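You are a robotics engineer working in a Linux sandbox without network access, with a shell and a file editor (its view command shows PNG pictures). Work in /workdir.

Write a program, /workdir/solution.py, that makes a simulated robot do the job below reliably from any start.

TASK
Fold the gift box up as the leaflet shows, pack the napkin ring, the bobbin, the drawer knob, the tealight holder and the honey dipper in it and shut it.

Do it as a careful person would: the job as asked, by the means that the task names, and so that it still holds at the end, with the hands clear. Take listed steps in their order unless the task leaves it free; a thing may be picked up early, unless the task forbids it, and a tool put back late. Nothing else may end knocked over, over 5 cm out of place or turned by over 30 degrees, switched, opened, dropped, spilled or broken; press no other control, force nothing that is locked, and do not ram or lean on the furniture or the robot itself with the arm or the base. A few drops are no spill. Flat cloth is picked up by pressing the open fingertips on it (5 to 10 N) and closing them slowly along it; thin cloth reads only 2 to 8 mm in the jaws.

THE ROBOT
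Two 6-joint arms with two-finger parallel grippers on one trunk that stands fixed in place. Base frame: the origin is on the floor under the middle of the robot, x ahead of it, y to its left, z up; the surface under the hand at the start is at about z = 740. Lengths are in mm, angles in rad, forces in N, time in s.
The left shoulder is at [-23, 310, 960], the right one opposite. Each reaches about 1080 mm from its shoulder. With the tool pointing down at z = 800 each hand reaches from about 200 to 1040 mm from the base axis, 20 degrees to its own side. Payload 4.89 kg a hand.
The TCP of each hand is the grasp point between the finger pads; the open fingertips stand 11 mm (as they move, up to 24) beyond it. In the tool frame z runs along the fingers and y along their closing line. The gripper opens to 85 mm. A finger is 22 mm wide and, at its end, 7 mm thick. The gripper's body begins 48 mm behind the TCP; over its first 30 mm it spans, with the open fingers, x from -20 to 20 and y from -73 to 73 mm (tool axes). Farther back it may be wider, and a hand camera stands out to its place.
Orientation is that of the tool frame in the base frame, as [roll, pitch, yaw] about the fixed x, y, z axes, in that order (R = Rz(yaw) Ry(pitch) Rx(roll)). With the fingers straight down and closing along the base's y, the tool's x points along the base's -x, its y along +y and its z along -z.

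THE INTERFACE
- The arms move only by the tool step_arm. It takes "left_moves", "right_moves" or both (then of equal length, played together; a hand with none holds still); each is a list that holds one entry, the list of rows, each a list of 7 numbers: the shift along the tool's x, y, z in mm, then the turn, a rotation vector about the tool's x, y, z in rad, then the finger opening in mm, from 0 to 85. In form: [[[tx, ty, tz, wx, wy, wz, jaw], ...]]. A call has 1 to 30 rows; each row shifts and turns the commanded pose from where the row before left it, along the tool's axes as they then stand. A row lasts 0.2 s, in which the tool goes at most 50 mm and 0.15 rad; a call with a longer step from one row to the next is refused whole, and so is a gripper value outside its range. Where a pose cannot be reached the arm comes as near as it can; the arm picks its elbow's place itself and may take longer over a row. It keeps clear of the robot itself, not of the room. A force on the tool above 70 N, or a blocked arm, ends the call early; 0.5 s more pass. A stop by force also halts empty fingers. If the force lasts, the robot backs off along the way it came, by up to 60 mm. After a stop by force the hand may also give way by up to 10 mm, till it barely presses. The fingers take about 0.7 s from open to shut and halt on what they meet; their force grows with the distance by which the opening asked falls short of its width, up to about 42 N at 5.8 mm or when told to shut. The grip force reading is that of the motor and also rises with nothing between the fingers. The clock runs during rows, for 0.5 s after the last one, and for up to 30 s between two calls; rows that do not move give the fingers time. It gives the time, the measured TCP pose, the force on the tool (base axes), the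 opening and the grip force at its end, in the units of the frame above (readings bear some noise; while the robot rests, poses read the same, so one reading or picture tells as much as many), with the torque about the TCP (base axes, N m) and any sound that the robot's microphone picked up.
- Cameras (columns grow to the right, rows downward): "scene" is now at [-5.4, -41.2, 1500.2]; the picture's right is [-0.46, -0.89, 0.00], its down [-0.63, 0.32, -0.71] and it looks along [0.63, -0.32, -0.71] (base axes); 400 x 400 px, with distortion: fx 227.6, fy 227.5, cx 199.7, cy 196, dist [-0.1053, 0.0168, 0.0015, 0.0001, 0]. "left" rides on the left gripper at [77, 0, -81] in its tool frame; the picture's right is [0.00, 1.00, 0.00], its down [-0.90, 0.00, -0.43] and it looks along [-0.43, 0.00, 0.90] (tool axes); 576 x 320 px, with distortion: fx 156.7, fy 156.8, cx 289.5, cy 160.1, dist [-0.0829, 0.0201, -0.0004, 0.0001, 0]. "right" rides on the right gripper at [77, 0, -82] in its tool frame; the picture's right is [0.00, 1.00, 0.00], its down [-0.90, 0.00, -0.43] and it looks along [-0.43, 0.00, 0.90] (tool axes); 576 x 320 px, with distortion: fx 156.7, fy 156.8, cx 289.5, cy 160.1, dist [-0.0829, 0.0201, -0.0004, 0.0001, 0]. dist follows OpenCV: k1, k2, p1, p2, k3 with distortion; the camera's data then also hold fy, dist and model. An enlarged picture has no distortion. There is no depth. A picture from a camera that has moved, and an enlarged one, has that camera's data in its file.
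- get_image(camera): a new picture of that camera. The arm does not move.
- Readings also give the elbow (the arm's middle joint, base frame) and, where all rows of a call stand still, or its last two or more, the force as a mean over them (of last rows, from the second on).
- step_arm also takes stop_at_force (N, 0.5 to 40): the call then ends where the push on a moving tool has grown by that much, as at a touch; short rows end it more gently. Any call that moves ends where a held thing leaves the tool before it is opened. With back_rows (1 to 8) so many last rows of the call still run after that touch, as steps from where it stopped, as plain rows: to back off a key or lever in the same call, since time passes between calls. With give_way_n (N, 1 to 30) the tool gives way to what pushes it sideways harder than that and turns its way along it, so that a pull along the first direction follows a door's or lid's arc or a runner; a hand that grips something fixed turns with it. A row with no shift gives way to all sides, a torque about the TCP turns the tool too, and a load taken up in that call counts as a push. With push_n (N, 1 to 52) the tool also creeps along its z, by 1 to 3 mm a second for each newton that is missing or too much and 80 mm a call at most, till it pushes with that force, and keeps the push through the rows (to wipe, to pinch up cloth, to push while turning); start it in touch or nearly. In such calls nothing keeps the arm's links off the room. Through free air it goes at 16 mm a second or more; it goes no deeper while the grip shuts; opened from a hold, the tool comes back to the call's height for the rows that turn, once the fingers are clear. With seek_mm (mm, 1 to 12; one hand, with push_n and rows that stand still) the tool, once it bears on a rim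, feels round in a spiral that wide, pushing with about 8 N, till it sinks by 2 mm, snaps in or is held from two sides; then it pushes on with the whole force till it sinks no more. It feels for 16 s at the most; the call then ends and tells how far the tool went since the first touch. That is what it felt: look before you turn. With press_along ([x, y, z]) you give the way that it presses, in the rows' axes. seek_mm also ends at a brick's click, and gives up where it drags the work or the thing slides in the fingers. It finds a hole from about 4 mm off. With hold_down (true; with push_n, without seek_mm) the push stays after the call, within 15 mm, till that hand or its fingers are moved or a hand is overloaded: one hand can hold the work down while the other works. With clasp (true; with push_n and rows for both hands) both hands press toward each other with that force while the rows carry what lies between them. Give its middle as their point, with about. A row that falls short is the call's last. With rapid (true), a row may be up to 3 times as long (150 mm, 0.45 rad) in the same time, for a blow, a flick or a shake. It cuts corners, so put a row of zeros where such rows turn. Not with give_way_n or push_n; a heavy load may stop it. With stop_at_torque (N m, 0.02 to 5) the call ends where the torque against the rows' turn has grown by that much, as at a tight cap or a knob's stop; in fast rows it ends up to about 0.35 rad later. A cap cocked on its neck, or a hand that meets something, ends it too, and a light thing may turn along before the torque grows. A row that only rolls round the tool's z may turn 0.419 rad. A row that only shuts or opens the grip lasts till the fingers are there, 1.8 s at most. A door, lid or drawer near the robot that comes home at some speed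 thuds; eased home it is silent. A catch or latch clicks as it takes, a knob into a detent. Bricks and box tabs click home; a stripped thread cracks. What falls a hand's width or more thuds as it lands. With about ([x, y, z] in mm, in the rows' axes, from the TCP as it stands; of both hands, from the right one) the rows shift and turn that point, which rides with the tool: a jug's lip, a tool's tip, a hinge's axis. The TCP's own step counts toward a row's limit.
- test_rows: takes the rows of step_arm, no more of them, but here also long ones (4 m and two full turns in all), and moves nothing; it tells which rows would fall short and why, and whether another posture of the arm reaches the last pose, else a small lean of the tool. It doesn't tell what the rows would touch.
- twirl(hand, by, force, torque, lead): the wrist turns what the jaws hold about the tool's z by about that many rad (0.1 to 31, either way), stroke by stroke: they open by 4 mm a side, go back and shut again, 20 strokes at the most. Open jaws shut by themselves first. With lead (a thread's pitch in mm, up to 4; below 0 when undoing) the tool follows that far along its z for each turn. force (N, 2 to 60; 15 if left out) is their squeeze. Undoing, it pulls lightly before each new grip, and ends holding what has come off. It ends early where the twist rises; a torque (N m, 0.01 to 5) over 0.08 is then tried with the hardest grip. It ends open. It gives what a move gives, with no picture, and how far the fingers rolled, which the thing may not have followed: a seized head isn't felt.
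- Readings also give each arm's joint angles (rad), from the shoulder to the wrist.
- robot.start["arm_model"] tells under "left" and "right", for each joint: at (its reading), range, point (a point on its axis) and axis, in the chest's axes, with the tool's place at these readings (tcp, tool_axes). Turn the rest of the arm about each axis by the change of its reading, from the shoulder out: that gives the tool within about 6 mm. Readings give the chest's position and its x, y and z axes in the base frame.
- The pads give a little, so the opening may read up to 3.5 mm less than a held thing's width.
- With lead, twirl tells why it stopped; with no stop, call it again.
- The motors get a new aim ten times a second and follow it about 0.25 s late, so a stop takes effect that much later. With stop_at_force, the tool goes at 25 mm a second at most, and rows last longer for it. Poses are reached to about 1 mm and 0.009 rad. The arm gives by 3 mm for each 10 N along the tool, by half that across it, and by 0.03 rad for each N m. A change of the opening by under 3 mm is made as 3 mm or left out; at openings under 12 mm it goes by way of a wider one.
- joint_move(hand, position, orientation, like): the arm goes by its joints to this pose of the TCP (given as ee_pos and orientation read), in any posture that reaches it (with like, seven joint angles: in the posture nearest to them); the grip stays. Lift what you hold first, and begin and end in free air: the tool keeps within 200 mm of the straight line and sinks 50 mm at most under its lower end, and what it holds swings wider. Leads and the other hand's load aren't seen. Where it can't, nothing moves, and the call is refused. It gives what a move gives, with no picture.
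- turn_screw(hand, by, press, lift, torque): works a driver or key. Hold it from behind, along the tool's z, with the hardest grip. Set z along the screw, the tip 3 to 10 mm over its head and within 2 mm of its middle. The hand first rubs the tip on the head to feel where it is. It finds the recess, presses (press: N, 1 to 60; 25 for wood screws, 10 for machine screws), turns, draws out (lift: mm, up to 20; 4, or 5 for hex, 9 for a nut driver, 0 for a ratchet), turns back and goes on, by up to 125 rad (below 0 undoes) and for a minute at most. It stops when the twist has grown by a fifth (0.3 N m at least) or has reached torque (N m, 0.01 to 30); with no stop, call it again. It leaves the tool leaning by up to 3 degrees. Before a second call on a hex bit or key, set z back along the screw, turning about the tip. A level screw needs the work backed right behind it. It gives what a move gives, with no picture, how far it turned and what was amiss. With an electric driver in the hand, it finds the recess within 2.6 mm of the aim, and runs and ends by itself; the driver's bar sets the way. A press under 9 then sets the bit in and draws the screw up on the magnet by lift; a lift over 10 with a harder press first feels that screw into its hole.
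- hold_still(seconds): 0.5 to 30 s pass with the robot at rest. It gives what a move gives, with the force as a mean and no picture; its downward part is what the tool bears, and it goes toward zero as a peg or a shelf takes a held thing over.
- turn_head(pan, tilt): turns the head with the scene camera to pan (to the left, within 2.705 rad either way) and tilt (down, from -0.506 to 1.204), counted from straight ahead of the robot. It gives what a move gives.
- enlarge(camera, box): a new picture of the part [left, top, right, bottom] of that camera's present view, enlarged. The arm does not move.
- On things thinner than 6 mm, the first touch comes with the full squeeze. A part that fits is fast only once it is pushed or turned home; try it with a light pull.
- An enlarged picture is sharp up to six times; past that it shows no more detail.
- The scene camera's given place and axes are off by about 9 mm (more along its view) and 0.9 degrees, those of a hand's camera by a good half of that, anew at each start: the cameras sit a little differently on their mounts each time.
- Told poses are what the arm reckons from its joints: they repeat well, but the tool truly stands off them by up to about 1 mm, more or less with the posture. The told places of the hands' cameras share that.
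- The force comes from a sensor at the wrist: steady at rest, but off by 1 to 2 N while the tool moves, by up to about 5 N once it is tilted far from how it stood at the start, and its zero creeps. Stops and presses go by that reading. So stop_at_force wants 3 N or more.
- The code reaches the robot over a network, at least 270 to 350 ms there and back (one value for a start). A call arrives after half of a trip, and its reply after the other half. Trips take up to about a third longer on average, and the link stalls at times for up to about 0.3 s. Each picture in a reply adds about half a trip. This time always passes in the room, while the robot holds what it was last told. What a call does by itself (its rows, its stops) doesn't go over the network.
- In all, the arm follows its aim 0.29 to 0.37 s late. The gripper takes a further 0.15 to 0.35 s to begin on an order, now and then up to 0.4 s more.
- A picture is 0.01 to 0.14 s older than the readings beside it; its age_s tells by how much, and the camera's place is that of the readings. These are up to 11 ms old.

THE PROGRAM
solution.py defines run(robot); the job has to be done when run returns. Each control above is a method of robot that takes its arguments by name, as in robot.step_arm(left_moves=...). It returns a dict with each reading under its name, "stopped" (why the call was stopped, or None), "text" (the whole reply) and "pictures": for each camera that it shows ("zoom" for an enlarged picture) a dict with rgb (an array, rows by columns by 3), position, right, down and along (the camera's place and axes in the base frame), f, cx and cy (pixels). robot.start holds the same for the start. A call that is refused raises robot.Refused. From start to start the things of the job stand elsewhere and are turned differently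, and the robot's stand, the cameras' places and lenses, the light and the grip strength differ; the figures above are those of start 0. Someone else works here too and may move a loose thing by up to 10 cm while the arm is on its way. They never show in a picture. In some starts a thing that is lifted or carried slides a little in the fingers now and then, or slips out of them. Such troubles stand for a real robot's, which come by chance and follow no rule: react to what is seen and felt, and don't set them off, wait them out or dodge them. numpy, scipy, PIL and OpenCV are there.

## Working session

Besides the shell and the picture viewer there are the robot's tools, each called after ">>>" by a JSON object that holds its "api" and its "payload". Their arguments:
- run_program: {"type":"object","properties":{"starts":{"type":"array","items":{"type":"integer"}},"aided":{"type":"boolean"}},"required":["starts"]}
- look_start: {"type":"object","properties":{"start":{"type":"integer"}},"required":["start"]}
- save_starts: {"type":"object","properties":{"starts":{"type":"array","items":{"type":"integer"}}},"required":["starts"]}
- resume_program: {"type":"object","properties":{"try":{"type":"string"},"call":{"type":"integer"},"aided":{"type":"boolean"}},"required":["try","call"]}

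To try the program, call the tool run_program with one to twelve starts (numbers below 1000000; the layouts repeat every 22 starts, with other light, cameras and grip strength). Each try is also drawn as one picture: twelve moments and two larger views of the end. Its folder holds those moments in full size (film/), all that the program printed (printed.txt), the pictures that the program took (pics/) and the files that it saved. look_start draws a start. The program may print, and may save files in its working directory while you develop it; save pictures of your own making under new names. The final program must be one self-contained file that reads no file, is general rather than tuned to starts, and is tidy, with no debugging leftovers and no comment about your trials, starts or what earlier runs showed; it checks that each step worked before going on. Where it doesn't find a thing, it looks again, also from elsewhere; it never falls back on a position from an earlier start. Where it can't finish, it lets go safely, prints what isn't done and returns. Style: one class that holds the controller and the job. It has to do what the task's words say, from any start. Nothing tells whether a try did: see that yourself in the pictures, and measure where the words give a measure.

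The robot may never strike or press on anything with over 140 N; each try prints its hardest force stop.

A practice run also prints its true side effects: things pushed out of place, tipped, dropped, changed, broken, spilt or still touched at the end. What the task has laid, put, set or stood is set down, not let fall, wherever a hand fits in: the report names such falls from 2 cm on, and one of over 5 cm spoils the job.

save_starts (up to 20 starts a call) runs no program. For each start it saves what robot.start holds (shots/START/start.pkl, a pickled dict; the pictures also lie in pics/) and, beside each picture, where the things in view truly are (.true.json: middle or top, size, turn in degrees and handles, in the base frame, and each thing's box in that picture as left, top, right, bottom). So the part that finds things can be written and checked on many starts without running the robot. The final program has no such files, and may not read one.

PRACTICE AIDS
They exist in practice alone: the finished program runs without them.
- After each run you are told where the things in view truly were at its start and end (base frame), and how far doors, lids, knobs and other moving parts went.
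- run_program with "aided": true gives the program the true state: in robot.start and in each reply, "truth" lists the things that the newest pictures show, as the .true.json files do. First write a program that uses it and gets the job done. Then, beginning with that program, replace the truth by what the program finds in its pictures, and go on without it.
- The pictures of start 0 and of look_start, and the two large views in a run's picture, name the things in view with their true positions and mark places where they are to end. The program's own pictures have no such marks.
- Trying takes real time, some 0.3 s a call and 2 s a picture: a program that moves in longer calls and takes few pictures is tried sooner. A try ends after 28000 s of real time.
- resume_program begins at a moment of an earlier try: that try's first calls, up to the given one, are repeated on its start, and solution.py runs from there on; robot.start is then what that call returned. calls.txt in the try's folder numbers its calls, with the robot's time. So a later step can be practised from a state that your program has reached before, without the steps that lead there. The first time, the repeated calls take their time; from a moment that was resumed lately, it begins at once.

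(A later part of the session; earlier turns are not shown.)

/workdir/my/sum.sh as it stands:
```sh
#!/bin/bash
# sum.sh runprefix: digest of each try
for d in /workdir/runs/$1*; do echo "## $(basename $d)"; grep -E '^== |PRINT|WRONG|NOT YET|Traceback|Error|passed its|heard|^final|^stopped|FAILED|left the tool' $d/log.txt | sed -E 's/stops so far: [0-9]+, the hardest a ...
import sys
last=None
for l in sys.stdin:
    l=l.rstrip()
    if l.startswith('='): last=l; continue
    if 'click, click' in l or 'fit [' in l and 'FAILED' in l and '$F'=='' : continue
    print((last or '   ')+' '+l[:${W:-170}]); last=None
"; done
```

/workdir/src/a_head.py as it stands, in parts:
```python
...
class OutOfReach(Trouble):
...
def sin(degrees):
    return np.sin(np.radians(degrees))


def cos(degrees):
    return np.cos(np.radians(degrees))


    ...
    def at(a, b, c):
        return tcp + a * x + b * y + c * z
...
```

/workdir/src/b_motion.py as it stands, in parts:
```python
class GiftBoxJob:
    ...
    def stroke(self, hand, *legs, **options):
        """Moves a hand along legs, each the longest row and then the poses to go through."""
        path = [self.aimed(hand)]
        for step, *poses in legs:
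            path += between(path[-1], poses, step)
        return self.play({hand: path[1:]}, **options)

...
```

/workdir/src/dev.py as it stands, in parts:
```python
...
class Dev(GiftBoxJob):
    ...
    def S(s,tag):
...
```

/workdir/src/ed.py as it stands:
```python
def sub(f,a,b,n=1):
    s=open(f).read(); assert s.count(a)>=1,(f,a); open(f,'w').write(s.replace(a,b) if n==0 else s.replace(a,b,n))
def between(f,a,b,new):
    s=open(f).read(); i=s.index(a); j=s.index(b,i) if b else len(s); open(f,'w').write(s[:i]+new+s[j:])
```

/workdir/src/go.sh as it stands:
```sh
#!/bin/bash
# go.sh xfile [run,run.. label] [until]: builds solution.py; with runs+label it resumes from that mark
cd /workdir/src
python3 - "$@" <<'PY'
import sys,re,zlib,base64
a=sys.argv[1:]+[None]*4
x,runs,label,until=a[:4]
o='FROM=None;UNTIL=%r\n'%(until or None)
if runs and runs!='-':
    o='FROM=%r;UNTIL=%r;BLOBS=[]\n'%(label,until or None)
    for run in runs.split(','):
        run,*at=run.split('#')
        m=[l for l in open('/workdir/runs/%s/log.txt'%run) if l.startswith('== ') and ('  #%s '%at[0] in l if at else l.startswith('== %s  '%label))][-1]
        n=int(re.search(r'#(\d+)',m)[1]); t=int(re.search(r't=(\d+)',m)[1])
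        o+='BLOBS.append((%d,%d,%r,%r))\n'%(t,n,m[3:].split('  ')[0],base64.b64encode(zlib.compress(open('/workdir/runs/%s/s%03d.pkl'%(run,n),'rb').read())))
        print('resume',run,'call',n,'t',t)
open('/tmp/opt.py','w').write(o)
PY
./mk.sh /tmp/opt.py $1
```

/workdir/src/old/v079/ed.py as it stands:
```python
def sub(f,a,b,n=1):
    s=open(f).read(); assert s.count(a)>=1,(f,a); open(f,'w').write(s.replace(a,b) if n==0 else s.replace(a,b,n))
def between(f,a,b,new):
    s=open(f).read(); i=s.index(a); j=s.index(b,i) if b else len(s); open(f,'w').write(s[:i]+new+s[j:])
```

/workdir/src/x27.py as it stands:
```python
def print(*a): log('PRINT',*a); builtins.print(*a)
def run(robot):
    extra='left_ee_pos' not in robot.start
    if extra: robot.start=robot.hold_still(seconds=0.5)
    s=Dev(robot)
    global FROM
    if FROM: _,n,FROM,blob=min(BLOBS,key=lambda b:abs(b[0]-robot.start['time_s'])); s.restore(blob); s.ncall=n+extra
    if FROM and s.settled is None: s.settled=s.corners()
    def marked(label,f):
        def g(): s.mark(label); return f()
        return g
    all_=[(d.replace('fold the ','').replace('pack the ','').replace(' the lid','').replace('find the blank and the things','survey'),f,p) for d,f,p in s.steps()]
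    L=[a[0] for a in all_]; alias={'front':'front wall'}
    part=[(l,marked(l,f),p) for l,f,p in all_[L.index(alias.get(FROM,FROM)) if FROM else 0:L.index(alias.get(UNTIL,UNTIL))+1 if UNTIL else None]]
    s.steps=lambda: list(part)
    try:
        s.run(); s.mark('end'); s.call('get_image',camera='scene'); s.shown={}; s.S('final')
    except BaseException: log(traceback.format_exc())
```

```bash
cd /workdir/src; python3 - <<'E'
from ed import *
between('c_fold.py','''        self.stroke(hand, (8, *by_edge)); self.S('edge')''','''        for back in (3.5, 7, 1):''','''        self.stroke(hand, (8, *by_edge), (10, *by_face)); self.S('up')
        # Pushed close to the wall's top first, the card breaks at the lower of the two creases there.
        self.stroke(hand, (6, at(0, 80), at(-4, 69), at(-14, 63), at(-24, 55.5))); self.S('near')
        self.stroke(hand, (12, at(-10, 66), at(2, 74), at(2, 89)),
                    (6, *[at(2 - 41 * sin(a), 47.8 + 41 * cos(a)) for a in (15, 30, 45, 60, 73, 85)])); self.S('over')
''')
E
./go.sh x27.py; cd ../runs; grep -h -o -E "^refind [a-z ]+ (inf|[0-9.]+)" 07*/log.txt | awk '{v=$NF; if (v=="inf"||v>6) print}' | sort | uniq -c | sort -k1 -n | tail -30; grep -c "left the tool" 07*/log.txt | grep -v ':0'; cat 079_start36/*.txt | head -0; ls 079_start36 | grep -v pkl
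```

```text
      1 refind bobbin 6.1
      1 refind bobbin 7.4
      1 refind drawer knob 13.0
      1 refind honey dipper 12.9
      1 refind honey dipper 13.0
      1 refind honey dipper 13.3
      1 refind honey dipper 14.0
      1 refind honey dipper 14.8
      1 refind honey dipper 6.3
      1 refind honey dipper 6.7
      1 refind honey dipper 6.8
      1 refind honey dipper 8.1
      1 refind honey dipper 8.2
      1 refind tealight holder 6.7
      1 refind tealight holder 7.2
      2 refind honey dipper 7.5
     20 refind honey dipper inf
071_start0/log.txt:1
072_start19/log.txt:1
074_start1/log.txt:1
074_start10/log.txt:1
074_start12/log.txt:1
074_start2/log.txt:1
074_start8/log.txt:9
075_start1/log.txt:1
076_start1/log.txt:3
077_start10/log.txt:1
077_start3/log.txt:1
078_start0/log.txt:1
078_start1/log.txt:2
078_start10/log.txt:1
078_start12/log.txt:1
078_start4/log.txt:1
078_start8/log.txt:1
079_start28/log.txt:1
079_start36/log.txt:1
calls.txt
film
film.png
log.txt
pics
printed.txt
solution.py
```

>>> {"api": "run_program", "payload": {"starts": [38,39,40,41,42,43,46,51,55,57,45,44], "aided": true}}

```text
start 38: the program ran to its end; ended at 869 s after 331 calls; force stops 0; side effects: none; picture: runs/086_start38/film.png
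truly, at the start (base frame, mm): gift box middle [746.0, 207.0, 741.0], turned 53.0 degrees; napkin ring middle [1022.0, 186.0, 751.0], turned 85.0 degrees; gift box inside top [744.0, 208.0, 743.0], turned 53.0 degrees; bobbin middle [881.0, 124.0, 755.0], turned 32.0 degrees; drawer knob middle [991.0, 92.0, 752.0], turned -140.0 degrees; tealight holder middle [1112.0, 269.0, 751.0], turned -147.0 degrees; honey dipper middle [843.0, 25.0, 752.0], turned -35.0 degrees; gift box lid middle [548.0, 354.0, 741.0], turned to 0.0 degrees (shut 90.0, open 0.0); gift box lid flap middle [455.0, 423.0, 741.0], turned to 0.0 degrees (shut 90.0, open 0.0); gift box left lid wing middle [479.0, 267.0, 741.0], turned to 0.0 degrees (shut 90.0, open 0.0); gift box right lid wing middle [612.0, 445.0, 741.0], turned to 0.0 degrees (shut 90.0, open 0.0); gift box back wall middle [645.0, 282.0, 741.0], turned to -0.0 degrees (shut 90.0, open 0.0); gift box left back ear middle [573.0, 185.0, 741.0], turned to 0.0 degrees (shut 90.0, open 0.0); gift box right back ear middle [717.0, 378.0, 741.0], turned to 0.0 degrees (shut 90.0, open 0.0); gift box left front ear middle [776.0, 34.0, 741.0], turned to 0.0 degrees (shut 90.0, open 0.0); gift box left side middle [674.0, 110.0, 741.0], turned to 0.0 degrees (shut 90.0, open 0.0)
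truly, at the end (base frame, mm): gift box middle [624.0, 255.0, 741.0], turned 45.0 degrees; napkin ring middle [645.0, 293.0, 754.0], turned 178.0 degrees; gift box inside top [623.0, 256.0, 743.0], turned 45.0 degrees; drawer knob middle [679.0, 251.0, 755.0], turned -140.0 degrees; tealight holder middle [597.0, 245.0, 754.0], turned -72.0 degrees; honey dipper middle [577.0, 303.0, 754.0], turned -135.0 degrees
truly, parts that move: gift box lid turns from 90 (shut) to 0 (open) degrees: 0 at the start, -0.3 to 94.4 on the way, 94.4 at the end; gift box lid flap turns from 90 (shut) to 0 (open) degrees: 0 at the start, 0 to 130 on the way, 85.4 at the end; gift box left lid wing turns from 90 (shut) to 0 (open) degrees: 0 at the start, 0 to 172 on the way, 98 at the end; gift box right lid wing turns from 90 (shut) to 0 (open) degrees: 0 at the start, 0 to 172 on the way, 97.1 at the end; gift box back wall turns from 90 (shut) to 0 (open) degrees: -0 at the start, -0 to 90.5 on the way, 87.6 at the end; gift box left back ear turns from 90 (shut) to 0 (open) degrees: 0 at the start, -75.1 to 159.4 on the way, 89.4 at the end; gift box right back ear turns from 90 (shut) to 0 (open) degrees: 0 at the start, -78.9 to 157.9 on the way, 89.5 at the end; gift box left front ear turns from 90 (shut) to 0 (open) degrees: 0 at the start, -75.1 to 142.9 on the way, 89.6 at the end
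The box is folded, packed and shut.

start 39: the program ran to its end; ended at 842 s after 327 calls; force stops 0; side effects: none; picture: runs/086_start39/film.png
truly, at the start (base frame, mm): gift box middle [662.0, 376.0, 742.0], turned 51.0 degrees; napkin ring middle [960.0, 247.0, 751.0], turned 22.0 degrees; gift box inside top [661.0, 377.0, 743.0], turned 51.0 degrees; bobbin middle [921.0, 340.0, 752.0], turned 7.0 degrees; drawer knob middle [1027.0, 325.0, 752.0], turned -66.0 degrees; tealight holder middle [728.0, 102.0, 751.0], turned 20.0 degrees; honey dipper middle [893.0, 103.0, 751.0], turned -42.0 degrees; gift box right back ear middle [639.0, 548.0, 742.0], turned to -0.0 degrees (shut 90.0, open 0.0); gift box right lid wing middle [536.0, 618.0, 741.0], turned to 0.0 degrees (shut 90.0, open 0.0); gift box back wall middle [564.0, 455.0, 742.0], turned to -0.1 degrees (shut 90.0, open 0.0); gift box lid middle [469.0, 530.0, 741.0], turned to 0.1 degrees (shut 90.0, open 0.0); gift box right side middle [737.0, 470.0, 742.0], turned to -0.0 degrees (shut 90.0, open 0.0); gift box left back ear middle [489.0, 360.0, 742.0], turned to -0.0 degrees (shut 90.0, open 0.0); gift box left lid wing middle [398.0, 445.0, 741.0], turned to 0.0 degrees (shut 90.0, open 0.0); gift box lid flap middle [379.0, 602.0, 741.0], turned to -0.0 degrees (shut 90.0, open 0.0); gift box left side middle [587.0, 282.0, 742.0], turned to -0.0 degrees (shut 90.0, open 0.0)
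truly, at the end (base frame, mm): gift box middle [602.0, 274.0, 741.0], turned 44.0 degrees; gift box inside top [601.0, 275.0, 743.0], turned 44.0 degrees; bobbin middle [615.0, 219.0, 755.0], turned -38.0 degrees; drawer knob middle [660.0, 268.0, 755.0], turned -81.0 degrees; tealight holder middle [564.0, 244.0, 754.0], turned 64.0 degrees; honey dipper middle [555.0, 320.0, 754.0], turned 44.0 degrees; gift box right back ear middle [583.0, 393.0, 766.0], turned to 89.6 degrees (shut 90.0, open 0.0); gift box back wall middle [531.0, 347.0, 766.0], turned to 88.2 degrees (shut 90.0, open 0.0)
truly, parts that move: gift box right back ear turns from 90 (shut) to 0 (open) degrees: -0 at the start, -78.9 to 159 on the way, 89.6 at the end; gift box right lid wing turns from 90 (shut) to 0 (open) degrees: 0 at the start, 0 to 172 on the way, 96.6 at the end; gift box back wall turns from 90 (shut) to 0 (open) degrees: -0.1 at the start, -0.1 to 90.5 on the way, 88.2 at the end; gift box lid turns from 90 (shut) to 0 (open) degrees: 0.1 at the start, -1.5 to 93.7 on the way, 93.7 at the end; gift box right side turns from 90 (shut) to 0 (open) degrees: -0 at the start, -0 to 161.1 on the way, 89.1 at the end; gift box left back ear turns from 90 (shut) to 0 (open) degrees: -0 at the start, -75.7 to 159.5 on the way, 89.6 at the end; gift box left lid wing turns from 90 (shut) to 0 (open) degrees: 0 at the start, 0 to 172 on the way, 97.2 at the end; gift box lid flap turns from 90 (shut) to 0 (open) degrees: -0 at the start, -0 to 129.9 on the way, 86.2 at the end
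The box is folded, packed and shut.

start 40: the program ran to its end; ended at 896 s after 347 calls; force stops 0; side effects: none; picture: runs/086_start40/film.png
truly, at the start (base frame, mm): gift box middle [618.0, 467.0, 742.0], turned 20.0 degrees; napkin ring middle [702.0, 125.0, 751.0], turned 5.0 degrees; gift box inside top [618.0, 469.0, 743.0], turned 20.0 degrees; bobbin middle [884.0, 40.0, 752.0], turned -78.0 degrees; drawer knob middle [1004.0, 130.0, 752.0], turned -110.0 degrees; tealight holder middle [934.0, 199.0, 751.0], turned 149.0 degrees; honey dipper middle [867.0, 348.0, 751.0], turned 51.0 degrees; gift box left side middle [505.0, 426.0, 742.0], turned to -0.0 degrees (shut 90.0, open 0.0); gift box left front ear middle [548.0, 306.0, 742.0], turned to -0.0 degrees (shut 90.0, open 0.0); gift box front wall middle [661.0, 349.0, 742.0], turned to -0.0 degrees (shut 90.0, open 0.0); gift box wall top middle [670.0, 323.0, 742.0], turned to 0.0 degrees (shut 90.0, open 0.0); gift box left back ear middle [463.0, 544.0, 742.0], turned to -0.0 degrees (shut 90.0, open 0.0); gift box inner wall middle [679.0, 298.0, 742.0], turned to 0.0 degrees (shut 90.0, open 0.0); gift box back wall middle [576.0, 585.0, 742.0], turned to -0.1 degrees (shut 90.0, open 0.0); gift box right side middle [732.0, 508.0, 742.0], turned to -0.0 degrees (shut 90.0, open 0.0); gift box right front ear middle [775.0, 388.0, 742.0], turned to -0.0 degrees (shut 90.0, open 0.0)
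truly, at the end (base frame, mm): gift box middle [592.0, 271.0, 741.0], turned 42.0 degrees; napkin ring middle [612.0, 302.0, 754.0], turned 77.0 degrees; gift box inside top [591.0, 272.0, 743.0], turned 42.0 degrees; bobbin middle [602.0, 214.0, 755.0], turned -111.0 degrees; tealight holder middle [558.0, 255.0, 754.0], turned -139.0 degrees; honey dipper middle [549.0, 318.0, 754.0], turned 42.0 degrees; gift box right back ear middle [577.0, 390.0, 765.0], turned to 89.5 degrees (shut 90.0, open 0.0); gift box back wall middle [523.0, 346.0, 766.0], turned to 88.3 degrees (shut 90.0, open 0.0)
truly, parts that move: gift box left side turns from 90 (shut) to 0 (open) degrees: -0 at the start, -0 to 159.6 on the way, 89.2 at the end; gift box left front ear turns from 90 (shut) to 0 (open) degrees: -0 at the start, -74.8 to 141.2 on the way, 89.6 at the end; gift box front wall turns from 90 (shut) to 0 (open) degrees: -0 at the start, -0 to 93.2 on the way, 89.4 at the end; gift box wall top turns from 90 (shut) to 0 (open) degrees: 0 at the start, 0 to 98.1 on the way, 86.1 at the end; gift box left back ear turns from 90 (shut) to 0 (open) degrees: -0 at the start, -74.8 to 160.4 on the way, 89.5 at the end; gift box inner wall turns from 90 (shut) to 0 (open) degrees: 0 at the start, 0 to 115.5 on the way, 93 at the end; gift box back wall turns from 90 (shut) to 0 (open) degrees: -0.1 at the start, -0.1 to 90.5 on the way, 88.3 at the end; gift box right side turns from 90 (shut) to 0 (open) degrees: -0 at the start, -0 to 161 on the way, 90.1 at the end
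Trying again: the two hands find no room to work together.
Trying again: the two hands find no room to work together.
The box is folded, packed and shut.

start 41: the program ran to its end; ended at 803 s after 319 calls; force stops 0; side effects: none; picture: runs/086_start41/film.png
truly, at the start (base frame, mm): gift box middle [698.0, -213.0, 741.0], turned -2.0 degrees; napkin ring middle [708.0, -513.0, 751.0], turned 176.0 degrees; gift box inside top [698.0, -211.0, 743.0], turned -2.0 degrees; bobbin middle [540.0, -464.0, 752.0], turned -68.0 degrees; drawer knob middle [755.0, -591.0, 752.0], turned 63.0 degrees; tealight holder middle [794.0, -505.0, 751.0], turned 171.0 degrees; honey dipper middle [880.0, -387.0, 751.0], turned 97.0 degrees; gift box left back ear middle [582.0, -84.0, 741.0], turned to 0.0 degrees (shut 90.0, open 0.0); gift box left front ear middle [573.0, -336.0, 741.0], turned to -0.0 degrees (shut 90.0, open 0.0); gift box inner wall middle [692.0, -393.0, 741.0], turned to 0.0 degrees (shut 90.0, open 0.0); gift box left lid wing middle [596.0, 40.0, 741.0], turned to 0.0 degrees (shut 90.0, open 0.0); gift box left side middle [578.0, -209.0, 741.0], turned to 0.0 degrees (shut 90.0, open 0.0); gift box wall top middle [693.0, -366.0, 741.0], turned to 0.0 degrees (shut 90.0, open 0.0); gift box front wall middle [694.0, -339.0, 741.0], turned to -0.0 degrees (shut 90.0, open 0.0)
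truly, at the end (base frame, mm): gift box middle [576.0, -149.0, 741.0], turned 3.0 degrees; napkin ring middle [617.0, -135.0, 754.0], turned 163.0 degrees; gift box inside top [576.0, -147.0, 743.0], turned 3.0 degrees; bobbin middle [550.0, -200.0, 755.0], turned 52.0 degrees; drawer knob middle [614.0, -192.0, 755.0], turned 126.0 degrees; tealight holder middle [528.0, -146.0, 754.0], turned -141.0 degrees; honey dipper middle [576.0, -81.0, 754.0], turned -177.0 degrees; vane middle [545.0, 483.0, 768.0], turned -90.0 degrees; vane middle [601.0, 483.0, 768.0], turned -90.0 degrees; vane hub middle [570.0, 655.0, 749.0], turned -90.0 degrees; vane middle [657.0, 483.0, 768.0], turned -90.0 degrees
truly, parts that move: gift box left back ear turns from 90 (shut) to 0 (open) degrees: 0 at the start, -74.3 to 161.7 on the way, 89.4 at the end; gift box left front ear turns from 90 (shut) to 0 (open) degrees: -0 at the start, -74.3 to 143.3 on the way, 89.6 at the end; gift box inner wall turns from 90 (shut) to 0 (open) degrees: 0 at the start, 0 to 119.4 on the way, 89.8 at the end; gift box left lid wing turns from 90 (shut) to 0 (open) degrees: 0 at the start, 0 to 171.6 on the way, 97.1 at the end; gift box left side turns from 90 (shut) to 0 (open) degrees: 0 at the start, 0 to 159.5 on the way, 89.3 at the end; gift box wall top turns from 90 (shut) to 0 (open) degrees: 0 at the start, -0.1 to 98 on the way, 89.3 at the end; gift box front wall turns from 90 (shut) to 0 (open) degrees: -0 at the start, -0 to 92.8 on the way, 89.4 at the end; gift box back wall turns from 90 (shut) to 0 (open) degrees: -0 at the start, -0 to 90.5 on the way, 87.6 at the end
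The box is folded, packed and shut.

start 42: the program ran to its end; ended at 869 s after 336 calls; force stops 0; side effects: none; picture: runs/086_start42/film.png
truly, at the start (base frame, mm): gift box middle [651.0, 327.0, 741.0], turned 57.0 degrees; napkin ring middle [866.0, 177.0, 751.0], turned -148.0 degrees; gift box inside top [650.0, 328.0, 743.0], turned 57.0 degrees; bobbin middle [923.0, 125.0, 752.0], turned 67.0 degrees; drawer knob middle [1064.0, 164.0, 752.0], turned -166.0 degrees; tealight holder middle [972.0, 196.0, 751.0], turned -174.0 degrees; honey dipper middle [1055.0, 273.0, 751.0], turned -29.0 degrees; gift box back wall middle [546.0, 396.0, 741.0], turned to -0.0 degrees (shut 90.0, open 0.0); gift box lid middle [445.0, 462.0, 741.0], turned to 0.0 degrees (shut 90.0, open 0.0); gift box right back ear middle [613.0, 497.0, 741.0], turned to 0.0 degrees (shut 90.0, open 0.0); gift box right lid wing middle [503.0, 557.0, 741.0], turned to 0.0 degrees (shut 90.0, open 0.0); gift box left back ear middle [480.0, 295.0, 741.0], turned to 0.0 degrees (shut 90.0, open 0.0); gift box left lid wing middle [382.0, 371.0, 741.0], turned to 0.0 degrees (shut 90.0, open 0.0); gift box left front ear middle [692.0, 157.0, 741.0], turned to -0.0 degrees (shut 90.0, open 0.0); gift box right side middle [717.0, 428.0, 741.0], turned to 0.0 degrees (shut 90.0, open 0.0); gift box lid flap middle [348.0, 526.0, 741.0], turned to 0.0 degrees (shut 90.0, open 0.0)
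truly, at the end (base frame, mm): gift box middle [607.0, 260.0, 741.0], turned 43.0 degrees; gift box inside top [606.0, 261.0, 743.0], turned 43.0 degrees; drawer knob middle [667.0, 247.0, 755.0], turned -169.0 degrees; tealight holder middle [570.0, 243.0, 754.0], turned 132.0 degrees; honey dipper middle [560.0, 305.0, 754.0], turned 44.0 degrees; gift box right back ear middle [591.0, 379.0, 766.0], turned to 89.5 degrees (shut 90.0, open 0.0)
truly, parts that move: gift box back wall turns from 90 (shut) to 0 (open) degrees: -0 at the start, -0 to 90.5 on the way, 89 at the end; gift box lid turns from 90 (shut) to 0 (open) degrees: 0 at the start, -1.5 to 93 on the way, 93 at the end; gift box right back ear turns from 90 (shut) to 0 (open) degrees: 0 at the start, -78.8 to 156.5 on the way, 89.5 at the end; gift box right lid wing turns from 90 (shut) to 0 (open) degrees: 0 at the start, 0 to 172 on the way, 96.8 at the end; gift box left back ear turns from 90 (shut) to 0 (open) degrees: 0 at the start, -72.8 to 163.5 on the way, 89.5 at the end; gift box left lid wing turns from 90 (shut) to 0 (open) degrees: 0 at the start, 0 to 172 on the way, 97.8 at the end; gift box left front ear turns from 90 (shut) to 0 (open) degrees: -0 at the start, -72.9 to 146.2 on the way, 89.6 at the end; gift box right side turns from 90 (shut) to 0 (open) degrees: 0 at the start, 0 to 160.9 on the way, 89.1 at the end
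Trying again: the two hands find no room to work together.
Trying again: the two hands find no room to work together.
The box is folded, packed and shut.

start 43: the program ran to its end; ended at 807 s after 308 calls; force stops 0; side effects: none; picture: runs/086_start43/film.png
truly, at the start (base frame, mm): gift box middle [703.0, 302.0, 741.0], turned 33.0 degrees; napkin ring middle [835.0, 62.0, 751.0], turned -70.0 degrees; gift box inside top [702.0, 303.0, 743.0], turned 33.0 degrees; bobbin middle [1040.0, 184.0, 752.0], turned 117.0 degrees; drawer knob middle [972.0, 322.0, 752.0], turned 37.0 degrees; tealight holder middle [908.0, 397.0, 751.0], turned 89.0 degrees; honey dipper middle [949.0, 127.0, 751.0], turned -150.0 degrees; gift box left lid wing middle [474.0, 451.0, 741.0], turned to 0.0 degrees (shut 90.0, open 0.0); gift box lid middle [569.0, 509.0, 741.0], turned to 0.0 degrees (shut 90.0, open 0.0); gift box left front ear middle [670.0, 130.0, 741.0], turned to -0.0 degrees (shut 90.0, open 0.0); gift box left back ear middle [533.0, 342.0, 741.0], turned to 0.0 degrees (shut 90.0, open 0.0); gift box back wall middle [634.0, 408.0, 741.0], turned to -0.0 degrees (shut 90.0, open 0.0); gift box lid flap middle [506.0, 606.0, 741.0], turned to 0.0 degrees (shut 90.0, open 0.0); gift box right lid wing middle [660.0, 572.0, 741.0], turned to 0.0 degrees (shut 90.0, open 0.0); gift box left side middle [601.0, 237.0, 741.0], turned to 0.0 degrees (shut 90.0, open 0.0); gift box right back ear middle [736.0, 473.0, 741.0], turned to 0.0 degrees (shut 90.0, open 0.0)
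truly, at the end (base frame, mm): gift box middle [650.0, 294.0, 741.0], turned 42.0 degrees; napkin ring middle [674.0, 332.0, 754.0], turned -15.0 degrees; gift box inside top [649.0, 295.0, 743.0], turned 42.0 degrees; bobbin middle [660.0, 240.0, 755.0], turned 90.0 degrees; drawer knob middle [706.0, 288.0, 755.0], turned 23.0 degrees; tealight holder middle [612.0, 276.0, 754.0], turned 72.0 degrees; gift box back wall middle [581.0, 369.0, 766.0], turned to 87.4 degrees (shut 90.0, open 0.0)
truly, parts that move: gift box left lid wing turns from 90 (shut) to 0 (open) degrees: 0 at the start, 0 to 171.3 on the way, 96 at the end; gift box lid turns from 90 (shut) to 0 (open) degrees: 0 at the start, -2 to 93.1 on the way, 93.1 at the end; gift box left front ear turns from 90 (shut) to 0 (open) degrees: -0 at the start, -75.1 to 141.2 on the way, 89.6 at the end; gift box left back ear turns from 90 (shut) to 0 (open) degrees: 0 at the start, -75.1 to 158.5 on the way, 89.4 at the end; gift box back wall turns from 90 (shut) to 0 (open) degrees: -0 at the start, -0 to 90.5 on the way, 87.4 at the end; gift box lid flap turns from 90 (shut) to 0 (open) degrees: 0 at the start, 0 to 131.8 on the way, 86.6 at the end; gift box right lid wing turns from 90 (shut) to 0 (open) degrees: 0 at the start, 0 to 172 on the way, 96.8 at the end; gift box left side turns from 90 (shut) to 0 (open) degrees: 0 at the start, 0 to 159.7 on the way, 89.3 at the end
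The box is folded, packed and shut.

start 46: the program ran to its end; ended at 935 s after 371 calls; force stops 0; side effects: none; picture: runs/086_start46/film.png
truly, at the start (base frame, mm): gift box middle [690.0, 434.0, 742.0], turned 58.0 degrees; napkin ring middle [879.0, 126.0, 751.0], turned 33.0 degrees; gift box inside top [688.0, 435.0, 743.0], turned 58.0 degrees; bobbin middle [808.0, 172.0, 752.0], turned -179.0 degrees; drawer knob middle [887.0, 256.0, 752.0], turned 56.0 degrees; tealight holder middle [985.0, 297.0, 751.0], turned -122.0 degrees; honey dipper middle [987.0, 150.0, 751.0], turned -140.0 degrees; gift box back wall middle [582.0, 500.0, 742.0], turned to -0.1 degrees (shut 90.0, open 0.0); gift box left back ear middle [520.0, 397.0, 742.0], turned to -0.0 degrees (shut 90.0, open 0.0); gift box right back ear middle [646.0, 602.0, 742.0], turned to -0.0 degrees (shut 90.0, open 0.0); gift box lid middle [480.0, 563.0, 741.0], turned to 0.1 degrees (shut 90.0, open 0.0); gift box left side middle [626.0, 331.0, 742.0], turned to -0.0 degrees (shut 90.0, open 0.0); gift box right side middle [753.0, 537.0, 742.0], turned to -0.0 degrees (shut 90.0, open 0.0); gift box left lid wing middle [419.0, 470.0, 741.0], turned to 0.0 degrees (shut 90.0, open 0.0); gift box right lid wing middle [535.0, 659.0, 741.0], turned to 0.0 degrees (shut 90.0, open 0.0); box leaflet middle [862.0, 631.0, 873.0], turned -40.0 degrees
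truly, at the end (base frame, mm): gift box middle [599.0, 258.0, 741.0], turned 44.0 degrees; napkin ring middle [618.0, 291.0, 754.0], turned 107.0 degrees; gift box inside top [598.0, 259.0, 743.0], turned 44.0 degrees; bobbin middle [612.0, 202.0, 755.0], turned 119.0 degrees; tealight holder middle [566.0, 242.0, 754.0], turned 177.0 degrees; honey dipper middle [564.0, 307.0, 754.0], turned -136.0 degrees; gift box right back ear middle [582.0, 377.0, 766.0], turned to 89.4 degrees (shut 90.0, open 0.0); gift box back wall middle [529.0, 332.0, 766.0], turned to 87.5 degrees (shut 90.0, open 0.0)
truly, parts that move: gift box back wall turns from 90 (shut) to 0 (open) degrees: -0.1 at the start, -0.1 to 90.5 on the way, 87.5 at the end; gift box left back ear turns from 90 (shut) to 0 (open) degrees: -0 at the start, -74.9 to 160.1 on the way, 89.4 at the end; gift box right back ear turns from 90 (shut) to 0 (open) degrees: -0 at the start, -78.9 to 159.5 on the way, 89.4 at the end; gift box lid turns from 90 (shut) to 0 (open) degrees: 0.1 at the start, -1.5 to 94.4 on the way, 94.4 at the end; gift box left side turns from 90 (shut) to 0 (open) degrees: -0 at the start, -0 to 159.7 on the way, 90.1 at the end; gift box right side turns from 90 (shut) to 0 (open) degrees: -0 at the start, -0 to 161.1 on the way, 89.1 at the end; gift box left lid wing turns from 90 (shut) to 0 (open) degrees: 0 at the start, 0 to 172 on the way, 97.7 at the end; gift box right lid wing turns from 90 (shut) to 0 (open) degrees: 0 at the start, 0 to 172 on the way, 96.3 at the end
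Trying again: the two hands find no room to work together.
Trying again: the two hands find no room to work together.
The box is folded, packed and shut.

start 51: the program ran to its end; ended at 787 s after 307 calls; force stops 0; side effects: none; picture: runs/086_start51/film.png
truly, at the start (base frame, mm): gift box middle [740.0, 289.0, 741.0], turned 36.0 degrees; napkin ring middle [1092.0, 231.0, 751.0], turned -107.0 degrees; gift box inside top [739.0, 291.0, 743.0], turned 36.0 degrees; bobbin middle [831.0, 19.0, 752.0], turned -10.0 degrees; drawer knob middle [944.0, 337.0, 752.0], turned 116.0 degrees; tealight holder middle [1019.0, 141.0, 751.0], turned -37.0 degrees; honey dipper middle [892.0, 152.0, 753.0], turned 145.0 degrees; gift box lid middle [596.0, 489.0, 741.0], turned to 0.0 degrees (shut 90.0, open 0.0); gift box left lid wing middle [504.0, 427.0, 741.0], turned to 0.0 degrees (shut 90.0, open 0.0); gift box back wall middle [666.0, 392.0, 741.0], turned to -0.0 degrees (shut 90.0, open 0.0); gift box lid flap middle [528.0, 583.0, 741.0], turned to 0.0 degrees (shut 90.0, open 0.0); gift box right lid wing middle [684.0, 557.0, 741.0], turned to 0.0 degrees (shut 90.0, open 0.0); gift box left back ear middle [569.0, 321.0, 741.0], turned to 0.0 degrees (shut 90.0, open 0.0); gift box right back ear middle [764.0, 461.0, 741.0], turned to 0.0 degrees (shut 90.0, open 0.0); gift box left front ear middle [716.0, 116.0, 741.0], turned to -0.0 degrees (shut 90.0, open 0.0); gift box left side middle [642.0, 219.0, 741.0], turned to 0.0 degrees (shut 90.0, open 0.0)
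truly, at the end (base frame, mm): gift box middle [612.0, 252.0, 741.0], turned 45.0 degrees; napkin ring middle [1131.0, 218.0, 751.0], turned -108.0 degrees; gift box inside top [611.0, 253.0, 743.0], turned 45.0 degrees; bobbin middle [831.0, 19.0, 752.0], turned -10.0 degrees; drawer knob middle [944.0, 337.0, 752.0], turned 116.0 degrees; tealight holder middle [574.0, 228.0, 754.0], turned -97.0 degrees; honey dipper middle [563.0, 297.0, 754.0], turned 46.0 degrees; gift box lid flap middle [403.0, 460.0, 899.0], turned to 66.8 degrees (shut 90.0, open 0.0); gift box right lid wing middle [524.0, 465.0, 841.0], turned to 97.1 degrees (shut 90.0, open 0.0); gift box lid middle [455.0, 407.0, 824.0], turned to 2.6 degrees (shut 90.0, open 0.0); gift box left lid wing middle [398.0, 338.0, 841.0], turned to 97.4 degrees (shut 90.0, open 0.0)
truly, parts that move: gift box lid turns from 90 (shut) to 0 (open) degrees: 0 at the start, -0.5 to 5.8 on the way, 2.6 at the end; gift box left lid wing turns from 90 (shut) to 0 (open) degrees: 0 at the start, 0 to 172 on the way, 97.4 at the end; gift box back wall turns from 90 (shut) to 0 (open) degrees: -0 at the start, -0 to 35.8 on the way, 33 at the end; gift box lid flap turns from 90 (shut) to 0 (open) degrees: 0 at the start, 0 to 130.4 on the way, 66.8 at the end; gift box right lid wing turns from 90 (shut) to 0 (open) degrees: 0 at the start, 0 to 172 on the way, 97.1 at the end; gift box left back ear turns from 90 (shut) to 0 (open) degrees: 0 at the start, -74.5 to 164.3 on the way, 85.2 at the end; gift box right back ear turns from 90 (shut) to 0 (open) degrees: 0 at the start, -78.9 to 156.3 on the way, 83.8 at the end; gift box left front ear turns from 90 (shut) to 0 (open) degrees: -0 at the start, -74.5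 to 143.4 on the way, 89.6 at the end
Trying again: no hand can take the napkin ring to its place.
Trying again: no hand can take the napkin ring to its place.
Trying again: no hand can take the napkin ring to its place.
Trying again: no hand can take the napkin ring to its place.
Trying again: no hand can take the napkin ring to its place.
Trying again: no hand can take the napkin ring to its place.
Trying again: no hand can take the napkin ring to its place.
Not done: napkin ring; bobbin; drawer knob; shut

start 55: the program ran to its end; ended at 834 s after 313 calls; force stops 0; side effects: none; picture: runs/086_start55/film.png
truly, at the start (base frame, mm): gift box middle [638.0, 350.0, 741.0], turned 70.0 degrees; napkin ring middle [820.0, 63.0, 751.0], turned -53.0 degrees; gift box inside top [636.0, 350.0, 743.0], turned 70.0 degrees; bobbin middle [1044.0, 350.0, 752.0], turned -20.0 degrees; drawer knob middle [915.0, 237.0, 752.0], turned -138.0 degrees; tealight holder middle [900.0, 130.0, 751.0], turned -2.0 degrees; honey dipper middle [934.0, 364.0, 751.0], turned -155.0 degrees; gift box right back ear middle [562.0, 506.0, 741.0], turned to 0.0 degrees (shut 90.0, open 0.0); gift box right lid wing middle [442.0, 539.0, 741.0], turned to 0.0 degrees (shut 90.0, open 0.0); gift box back wall middle [520.0, 393.0, 741.0], turned to -0.0 degrees (shut 90.0, open 0.0); gift box lid middle [407.0, 434.0, 741.0], turned to 0.0 degrees (shut 90.0, open 0.0); gift box right side middle [679.0, 463.0, 741.0], turned to 0.0 degrees (shut 90.0, open 0.0); gift box lid flap middle [298.0, 474.0, 741.0], turned to 0.0 degrees (shut 90.0, open 0.0); gift box left lid wing middle [366.0, 331.0, 741.0], turned to 0.0 degrees (shut 90.0, open 0.0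); gift box left back ear middle [479.0, 279.0, 741.0], turned to 0.0 degrees (shut 90.0, open 0.0); box leaflet middle [839.0, 668.0, 873.0], turned -41.0 degrees
truly, at the end (base frame, mm): gift box middle [606.0, 264.0, 741.0], turned 47.0 degrees; napkin ring middle [626.0, 303.0, 754.0], turned -66.0 degrees; gift box inside top [605.0, 266.0, 743.0], turned 47.0 degrees; bobbin middle [620.0, 210.0, 755.0], turned -71.0 degrees; honey dipper middle [558.0, 313.0, 754.0], turned -134.0 degrees; gift box right back ear middle [583.0, 383.0, 766.0], turned to 89.4 degrees (shut 90.0, open 0.0); gift box back wall middle [532.0, 335.0, 766.0], turned to 88.0 degrees (shut 90.0, open 0.0)
truly, parts that move: gift box right back ear turns from 90 (shut) to 0 (open) degrees: 0 at the start, -78.9 to 158 on the way, 89.4 at the end; gift box right lid wing turns from 90 (shut) to 0 (open) degrees: 0 at the start, 0 to 172 on the way, 97.2 at the end; gift box back wall turns from 90 (shut) to 0 (open) degrees: -0 at the start, -0 to 90.5 on the way, 88 at the end; gift box lid turns from 90 (shut) to 0 (open) degrees: 0 at the start, -0.8 to 93.7 on the way, 93.7 at the end; gift box right side turns from 90 (shut) to 0 (open) degrees: 0 at the start, 0 to 161 on the way, 89.6 at the end; gift box lid flap turns from 90 (shut) to 0 (open) degrees: 0 at the start, 0 to 130.6 on the way, 86.1 at the end; gift box left lid wing turns from 90 (shut) to 0 (open) degrees: 0 at the start, 0 to 172 on the way, 97 at the end; gift box left back ear turns from 90 (shut) to 0 (open) degrees: 0 at the start, -73.4 to 162 on the way, 89.4 at the end
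The box is folded, packed and shut.

start 57: the program ran to its end; ended at 896 s after 344 calls; force stops 0; side effects: none; picture: runs/086_start57/film.png
truly, at the start (base frame, mm): gift box middle [781.0, 449.0, 741.0], turned 50.0 degrees; napkin ring middle [1017.0, 197.0, 751.0], turned 178.0 degrees; gift box inside top [779.0, 450.0, 743.0], turned 50.0 degrees; bobbin middle [850.0, 183.0, 752.0], turned -176.0 degrees; drawer knob middle [933.0, 96.0, 752.0], turned -35.0 degrees; tealight holder middle [929.0, 225.0, 751.0], turned 41.0 degrees; honey dipper middle [732.0, 158.0, 751.0], turned -172.0 degrees; gift box left lid wing middle [518.0, 524.0, 741.0], turned to 0.0 degrees (shut 90.0, open 0.0); gift box left back ear middle [607.0, 437.0, 741.0], turned to 0.0 degrees (shut 90.0, open 0.0); gift box back wall middle [684.0, 530.0, 741.0], turned to -0.0 degrees (shut 90.0, open 0.0); gift box lid middle [592.0, 607.0, 741.0], turned to 0.0 degrees (shut 90.0, open 0.0); gift box right lid wing middle [660.0, 694.0, 741.0], turned to 0.0 degrees (shut 90.0, open 0.0); gift box lid flap middle [503.0, 681.0, 741.0], turned to 0.0 degrees (shut 90.0, open 0.0); gift box right back ear middle [762.0, 622.0, 741.0], turned to 0.0 degrees (shut 90.0, open 0.0); gift box left side middle [703.0, 356.0, 741.0], turned to 0.0 degrees (shut 90.0, open 0.0); gift box right side middle [858.0, 542.0, 741.0], turned to 0.0 degrees (shut 90.0, open 0.0)
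truly, at the end (base frame, mm): gift box middle [610.0, 248.0, 741.0], turned 44.0 degrees; gift box inside top [609.0, 250.0, 743.0], turned 44.0 degrees; bobbin middle [623.0, 191.0, 755.0], turned 122.0 degrees; honey dipper middle [566.0, 298.0, 754.0], turned -136.0 degrees
truly, parts that move: gift box left lid wing turns from 90 (shut) to 0 (open) degrees: 0 at the start, 0 to 172 on the way, 96.9 at the end; gift box left back ear turns from 90 (shut) to 0 (open) degrees: 0 at the start, -75.5 to 159.8 on the way, 89.5 at the end; gift box back wall turns from 90 (shut) to 0 (open) degrees: -0 at the start, -0 to 90.5 on the way, 88.9 at the end; gift box lid turns from 90 (shut) to 0 (open) degrees: 0 at the start, -1.5 to 93 on the way, 93 at the end; gift box right lid wing turns from 90 (shut) to 0 (open) degrees: 0 at the start, 0 to 172 on the way, 97 at the end; gift box lid flap turns from 90 (shut) to 0 (open) degrees: 0 at the start, 0 to 132 on the way, 87 at the end; gift box right back ear turns from 90 (shut) to 0 (open) degrees: 0 at the start, -78.9 to 159.3 on the way, 89.5 at the end; gift box left side turns from 90 (shut) to 0 (open) degrees: 0 at the start, 0 to 159.9 on the way, 90 at the end
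Trying again: the two hands find no room to work together.
Trying again: the two hands find no room to work together.
The box is folded, packed and shut.

start 45: the program ran to its end; ended at 946 s after 366 calls; force stops 0; side effects: none; picture: runs/086_start45/film.png
truly, at the start (base frame, mm): gift box middle [645.0, 525.0, 742.0], turned 90.0 degrees; napkin ring middle [965.0, 378.0, 751.0], turned -121.0 degrees; gift box inside top [643.0, 525.0, 743.0], turned 90.0 degrees; bobbin middle [815.0, 161.0, 752.0], turned 18.0 degrees; drawer knob middle [1050.0, 190.0, 752.0], turned 20.0 degrees; tealight holder middle [887.0, 342.0, 751.0], turned -85.0 degrees; honey dipper middle [896.0, 135.0, 751.0], turned 70.0 degrees; gift box back wall middle [519.0, 526.0, 742.0], turned to -0.1 degrees (shut 90.0, open 0.0); gift box left back ear middle [519.0, 406.0, 742.0], turned to -0.0 degrees (shut 90.0, open 0.0); gift box lid middle [398.0, 527.0, 741.0], turned to 0.1 degrees (shut 90.0, open 0.0); gift box right back ear middle [520.0, 647.0, 742.0], turned to -0.0 degrees (shut 90.0, open 0.0); gift box left lid wing middle [395.0, 416.0, 741.0], turned to 0.0 degrees (shut 90.0, open 0.0); gift box left side middle [644.0, 405.0, 742.0], turned to -0.0 degrees (shut 90.0, open 0.0); gift box right lid wing middle [396.0, 638.0, 741.0], turned to 0.0 degrees (shut 90.0, open 0.0); gift box right side middle [645.0, 646.0, 742.0], turned to -0.0 degrees (shut 90.0, open 0.0); gift box lid flap middle [282.0, 527.0, 741.0], turned to -0.0 degrees (shut 90.0, open 0.0)
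truly, at the end (base frame, mm): gift box middle [680.0, 324.0, 741.0], turned 49.0 degrees; napkin ring middle [702.0, 364.0, 754.0], turned -118.0 degrees; gift box inside top [679.0, 325.0, 743.0], turned 49.0 degrees; bobbin middle [698.0, 274.0, 755.0], turned -94.0 degrees; drawer knob middle [1050.0, 190.0, 752.0], turned 20.0 degrees; tealight holder middle [646.0, 296.0, 754.0], turned -137.0 degrees; honey dipper middle [629.0, 364.0, 754.0], turned 49.0 degrees; gift box lid flap middle [455.0, 519.0, 896.0], turned to 66.5 degrees (shut 90.0, open 0.0); gift box left lid wing middle [460.0, 396.0, 840.0], turned to 96.8 degrees (shut 90.0, open 0.0); gift box lid middle [513.0, 469.0, 823.0], turned to -1.2 degrees (shut 90.0, open 0.0); gift box right lid wing middle [578.0, 531.0, 840.0], turned to 97.0 degrees (shut 90.0, open 0.0); gift box back wall middle [589.0, 403.0, 755.0], turned to 35.0 degrees (shut 90.0, open 0.0)
truly, parts that move: gift box back wall turns from 90 (shut) to 0 (open) degrees: -0.1 at the start, -0.1 to 87.3 on the way, 35 at the end; gift box left back ear turns from 90 (shut) to 0 (open) degrees: -0 at the start, -75.7 to 158.8 on the way, 84.2 at the end; gift box lid turns from 90 (shut) to 0 (open) degrees: 0.1 at the start, -2.2 to 7.8 on the way, -1.2 at the end; gift box right back ear turns from 90 (shut) to 0 (open) degrees: -0 at the start, -78.9 to 161.1 on the way, 84.3 at the end; gift box left lid wing turns from 90 (shut) to 0 (open) degrees: 0 at the start, 0 to 169.5 on the way, 96.8 at the end; gift box left side turns from 90 (shut) to 0 (open) degrees: -0 at the start, -0 to 159.9 on the way, 89.1 at the end; gift box right lid wing turns from 90 (shut) to 0 (open) degrees: 0 at the start, 0 to 172 on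 the way, 97 at the end; gift box right side turns from 90 (shut) to 0 (open) degrees: -0 at the start, -0 to 161 on the way, 89.1 at the end
Trying again: no hand can take the drawer knob to its place.
Trying again: no hand can take the drawer knob to its place.
Trying again: no hand can take the drawer knob to its place.
Trying again: no hand can take the drawer knob to its place.
Trying again: no hand can take the drawer knob to its place.
Trying again: no hand can take the drawer knob to its place.
Trying again: no hand can take the drawer knob to its place.
Not done: drawer knob; shut

start 44: the program ran to its end; ended at 781 s after 294 calls; force stops 0; side effects: none; picture: runs/086_start44/film.png
truly, at the start (base frame, mm): gift box middle [631.0, -224.0, 742.0], turned 11.0 degrees; napkin ring middle [700.0, -628.0, 751.0], turned -143.0 degrees; gift box inside top [631.0, -222.0, 743.0], turned 11.0 degrees; bobbin middle [533.0, -509.0, 752.0], turned -94.0 degrees; drawer knob middle [722.0, -516.0, 752.0], turned 5.0 degrees; tealight holder middle [903.0, -484.0, 751.0], turned 19.0 degrees; honey dipper middle [893.0, -601.0, 751.0], turned 82.0 degrees; gift box lid middle [584.0, 18.0, 741.0], turned to 0.1 degrees (shut 90.0, open 0.0); gift box left lid wing middle [474.0, 0.0, 741.0], turned to 0.0 degrees (shut 90.0, open 0.0); gift box back wall middle [607.0, -100.0, 742.0], turned to -0.1 degrees (shut 90.0, open 0.0); gift box lid flap middle [561.0, 132.0, 741.0], turned to -0.0 degrees (shut 90.0, open 0.0); gift box left back ear middle [489.0, -124.0, 742.0], turned to -0.0 degrees (shut 90.0, open 0.0); gift box right lid wing middle [692.0, 43.0, 741.0], turned to 0.0 degrees (shut 90.0, open 0.0); gift box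 right back ear middle [725.0, -78.0, 742.0], turned to -0.0 degrees (shut 90.0, open 0.0); gift box left side middle [512.0, -247.0, 742.0], turned to -0.0 degrees (shut 90.0, open 0.0); gift box left front ear middle [537.0, -372.0, 742.0], turned to -0.0 degrees (shut 90.0, open 0.0)
truly, at the end (base frame, mm): gift box middle [578.0, -156.0, 741.0], turned 3.0 degrees; napkin ring middle [619.0, -140.0, 754.0], turned -80.0 degrees; gift box inside top [578.0, -154.0, 743.0], turned 3.0 degrees; bobbin middle [549.0, -206.0, 755.0], turned -8.0 degrees; drawer knob middle [615.0, -197.0, 755.0], turned 83.0 degrees; tealight holder middle [535.0, -144.0, 754.0], turned 83.0 degrees; honey dipper middle [576.0, -88.0, 754.0], turned -177.0 degrees; vane middle [545.0, 433.0, 768.0], turned -90.0 degrees; vane hub middle [570.0, 605.0, 749.0], turned -90.0 degrees; vane middle [601.0, 433.0, 768.0], turned -90.0 degrees
truly, parts that move: gift box lid turns from 90 (shut) to 0 (open) degrees: 0.1 at the start, -2.7 to 93.2 on the way, 93.2 at the end; gift box left lid wing turns from 90 (shut) to 0 (open) degrees: 0 at the start, 0 to 172 on the way, 98.1 at the end; gift box back wall turns from 90 (shut) to 0 (open) degrees: -0.1 at the start, -0.1 to 90.5 on the way, 87.5 at the end; gift box lid flap turns from 90 (shut) to 0 (open) degrees: -0 at the start, -0 to 128.7 on the way, 86.5 at the end; gift box left back ear turns from 90 (shut) to 0 (open) degrees: -0 at the start, -75 to 157.8 on the way, 89.4 at the end; gift box right lid wing turns from 90 (shut) to 0 (open) degrees: 0 at the start, 0 to 172 on the way, 97.2 at the end; gift box right back ear turns from 90 (shut) to 0 (open) degrees: -0 at the start, -78 to 160.1 on the way, 89.4 at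 the end; gift box left side turns from 90 (shut) to 0 (open) degrees: -0 at the start, -0 to 159.7 on the way, 89.3 at the end
The box is folded, packed and shut.
```

```bash
cd /workdir/my; W=150 ./sum.sh 086_
```

```text
## 086_start38
=shut#307 PRINT The box is folded, packed and shut.
=end#330 final #331 868.2 d[-0.1 1.5] 0.4 lid=94 flap=85 LW=98 RW=97 BW=88 LBE=89 RBE=90 LFE=90 LS=90 RS=89 FW=89 WT=89 IW=90 RFE=90
## 086_start39
=shut#303 PRINT The box is folded, packed and shut.
=end#326 final #327 841.2 d[-1.1 1.5] -0.3 RBE=90 RW=97 BW=88 lid=94 RS=89 LBE=90 LW=97 flap=86 LS=90 FW=89 RFE=90 WT=89 IW=90 LFE=90
## 086_start40
=front wall#147  ! 457.0 stopped in row 14 (right hand): the held thing left the tool
=back wall#178 PRINT Trying again: the two hands find no room to work together.
=back wall#181 PRINT Trying again: the two hands find no room to work together.
=shut#324 PRINT The box is folded, packed and shut.
=end#346 final #347 894.8 d[-0.2 2.2] -0.3 LS=89 LFE=90 FW=89 WT=86 LBE=90 IW=93 BW=88 RS=90 RFE=90 RBE=90 lid=92 RW=97 LW=96 flap=88
## 086_start41
=right front ear#81  WRONG {'right front ear': (91, 75.6)}
=shut#296  ! 785.1 stopped in row 4 (left hand): the held thing left the tool
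    PRINT The box is folded, packed and shut.
=end#318 final #319 802.1 d[-0.2 -0. ] 0.3 LBE=89 LFE=90 IW=90 LW=97 LS=89 WT=89 FW=89 BW=88 lid=93 RBE=89 RW=97 flap=87 RS=89 RFE=90
## 086_start42
=back wall#160 PRINT Trying again: the two hands find no room to work together.
=back wall#163 PRINT Trying again: the two hands find no room to work together.
=shut#312 PRINT The box is folded, packed and shut.
=end#335 final #336 868.0 d[3.5 1.1] 0.2 BW=89 lid=93 RBE=90 RW=97 LBE=90 LW=98 LFE=90 RS=89 flap=87 LS=90 FW=89 RFE=90 WT=89 IW=90
## 086_start43
=shut#283  ! 787.6 stopped in row 3 (left hand): the held thing left the tool
    PRINT The box is folded, packed and shut.
=end#307 final #308 806.5 d[-2. -0.1] -0.4 LW=96 lid=93 LFE=90 LBE=89 BW=87 flap=87 RW=97 LS=89 RBE=89 RS=89 FW=89 RFE=90 WT=89 IW=90
## 086_start44
=front wall#116  ! 380.8 stopped in row 14 (right hand): the held thing left the tool
=shut#271 PRINT The box is folded, packed and shut.
=end#293 final #294 780.5 d[ 0.2 -1.6] 0.1 lid=93 LW=98 BW=88 flap=86 LBE=89 RW=97 RBE=89 LS=89 LFE=90 RS=89 FW=89 WT=92 IW=88 RFE=90
## 086_start45
=left front ear#143  WRONG {'left front ear': (95, 76.7)}
=drawer knob#336 PRINT Trying again: no hand can take the drawer knob to its place.
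=drawer knob#339 PRINT Trying again: no hand can take the drawer knob to its place.
=drawer knob#351 PRINT Trying again: no hand can take the drawer knob to its place.
=drawer knob#354 PRINT Trying again: no hand can take the drawer knob to its place.
=drawer knob#357 PRINT Trying again: no hand can take the drawer knob to its place.
=drawer knob#360 PRINT Trying again: no hand can take the drawer knob to its place.
=drawer knob#363 PRINT Trying again: no hand can take the drawer knob to its place.
    PRINT Not done: drawer knob; shut
=end#365 final #366 945.0 d[-1.6 0.3] 0.0 BW=35 LBE=84 RBE=84 LW=97 LS=89 RW=97 RS=89 flap=66 FW=89 RFE=90 WT=88 IW=91 LFE=90
## 086_start46
=front wall#134 NOT YET #168 447.9 L [ 44.4 0.3 218. ] F [0 0 0] j85 d[-0.7 0.3] -0.1
=back wall#185 PRINT Trying again: the two hands find no room to work together.
=back wall#188 PRINT Trying again: the two hands find no room to work together.
=shut#347 PRINT The box is folded, packed and shut.
=end#370 final #371 934.0 d[-1.1 1.9] 0.3 BW=88 LBE=89 RBE=89 lid=94 LS=90 RS=89 LW=98 RW=96 FW=89 WT=89 LFE=90 IW=90 RFE=90 flap=85
## 086_start51
=napkin ring#268  ! 732.0 stopped in row 6 (left hand): the held thing left the tool
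    PRINT Trying again: no hand can take the napkin ring to its place.
=napkin ring#280 PRINT Trying again: no hand can take the napkin ring to its place.
=napkin ring#292 PRINT Trying again: no hand can take the napkin ring to its place.
=napkin ring#295 PRINT Trying again: no hand can take the napkin ring to its place.
=napkin ring#298 PRINT Trying again: no hand can take the napkin ring to its place.
=napkin ring#301 PRINT Trying again: no hand can take the napkin ring to its place.
=napkin ring#304 PRINT Trying again: no hand can take the napkin ring to its place.
    PRINT Not done: napkin ring; bobbin; drawer knob; shut
=end#306 final #307 786.5 d[0.6 0.6] -0.2 lid=3 LW=97 BW=33 flap=67 RW=97 LBE=85 RBE=84 LFE=90 LS=90 RS=89 FW=89 WT=88 IW=91 RFE=90
## 086_start55
=shut#290 PRINT The box is folded, packed and shut.
=end#312 final #313 833.4 d[ 1.1 -0.6] 0.3 RBE=89 RW=97 BW=88 lid=94 RS=90 flap=86 LW=97 LBE=89 LS=90 FW=89 WT=90 LFE=90 IW=90 RFE=90
## 086_start57
=back wall#175 PRINT Trying again: the two hands find no room to work together.
=back wall#178 PRINT Trying again: the two hands find no room to work together.
=shut#321 PRINT The box is folded, packed and shut.
=end#343 final #344 894.9 d[-1.2 2.4] 0.4 LW=97 LBE=90 BW=89 lid=93 RW=97 flap=87 RBE=90 LS=90 RS=89 FW=89 WT=87 IW=92 LFE=90 RFE=90
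```

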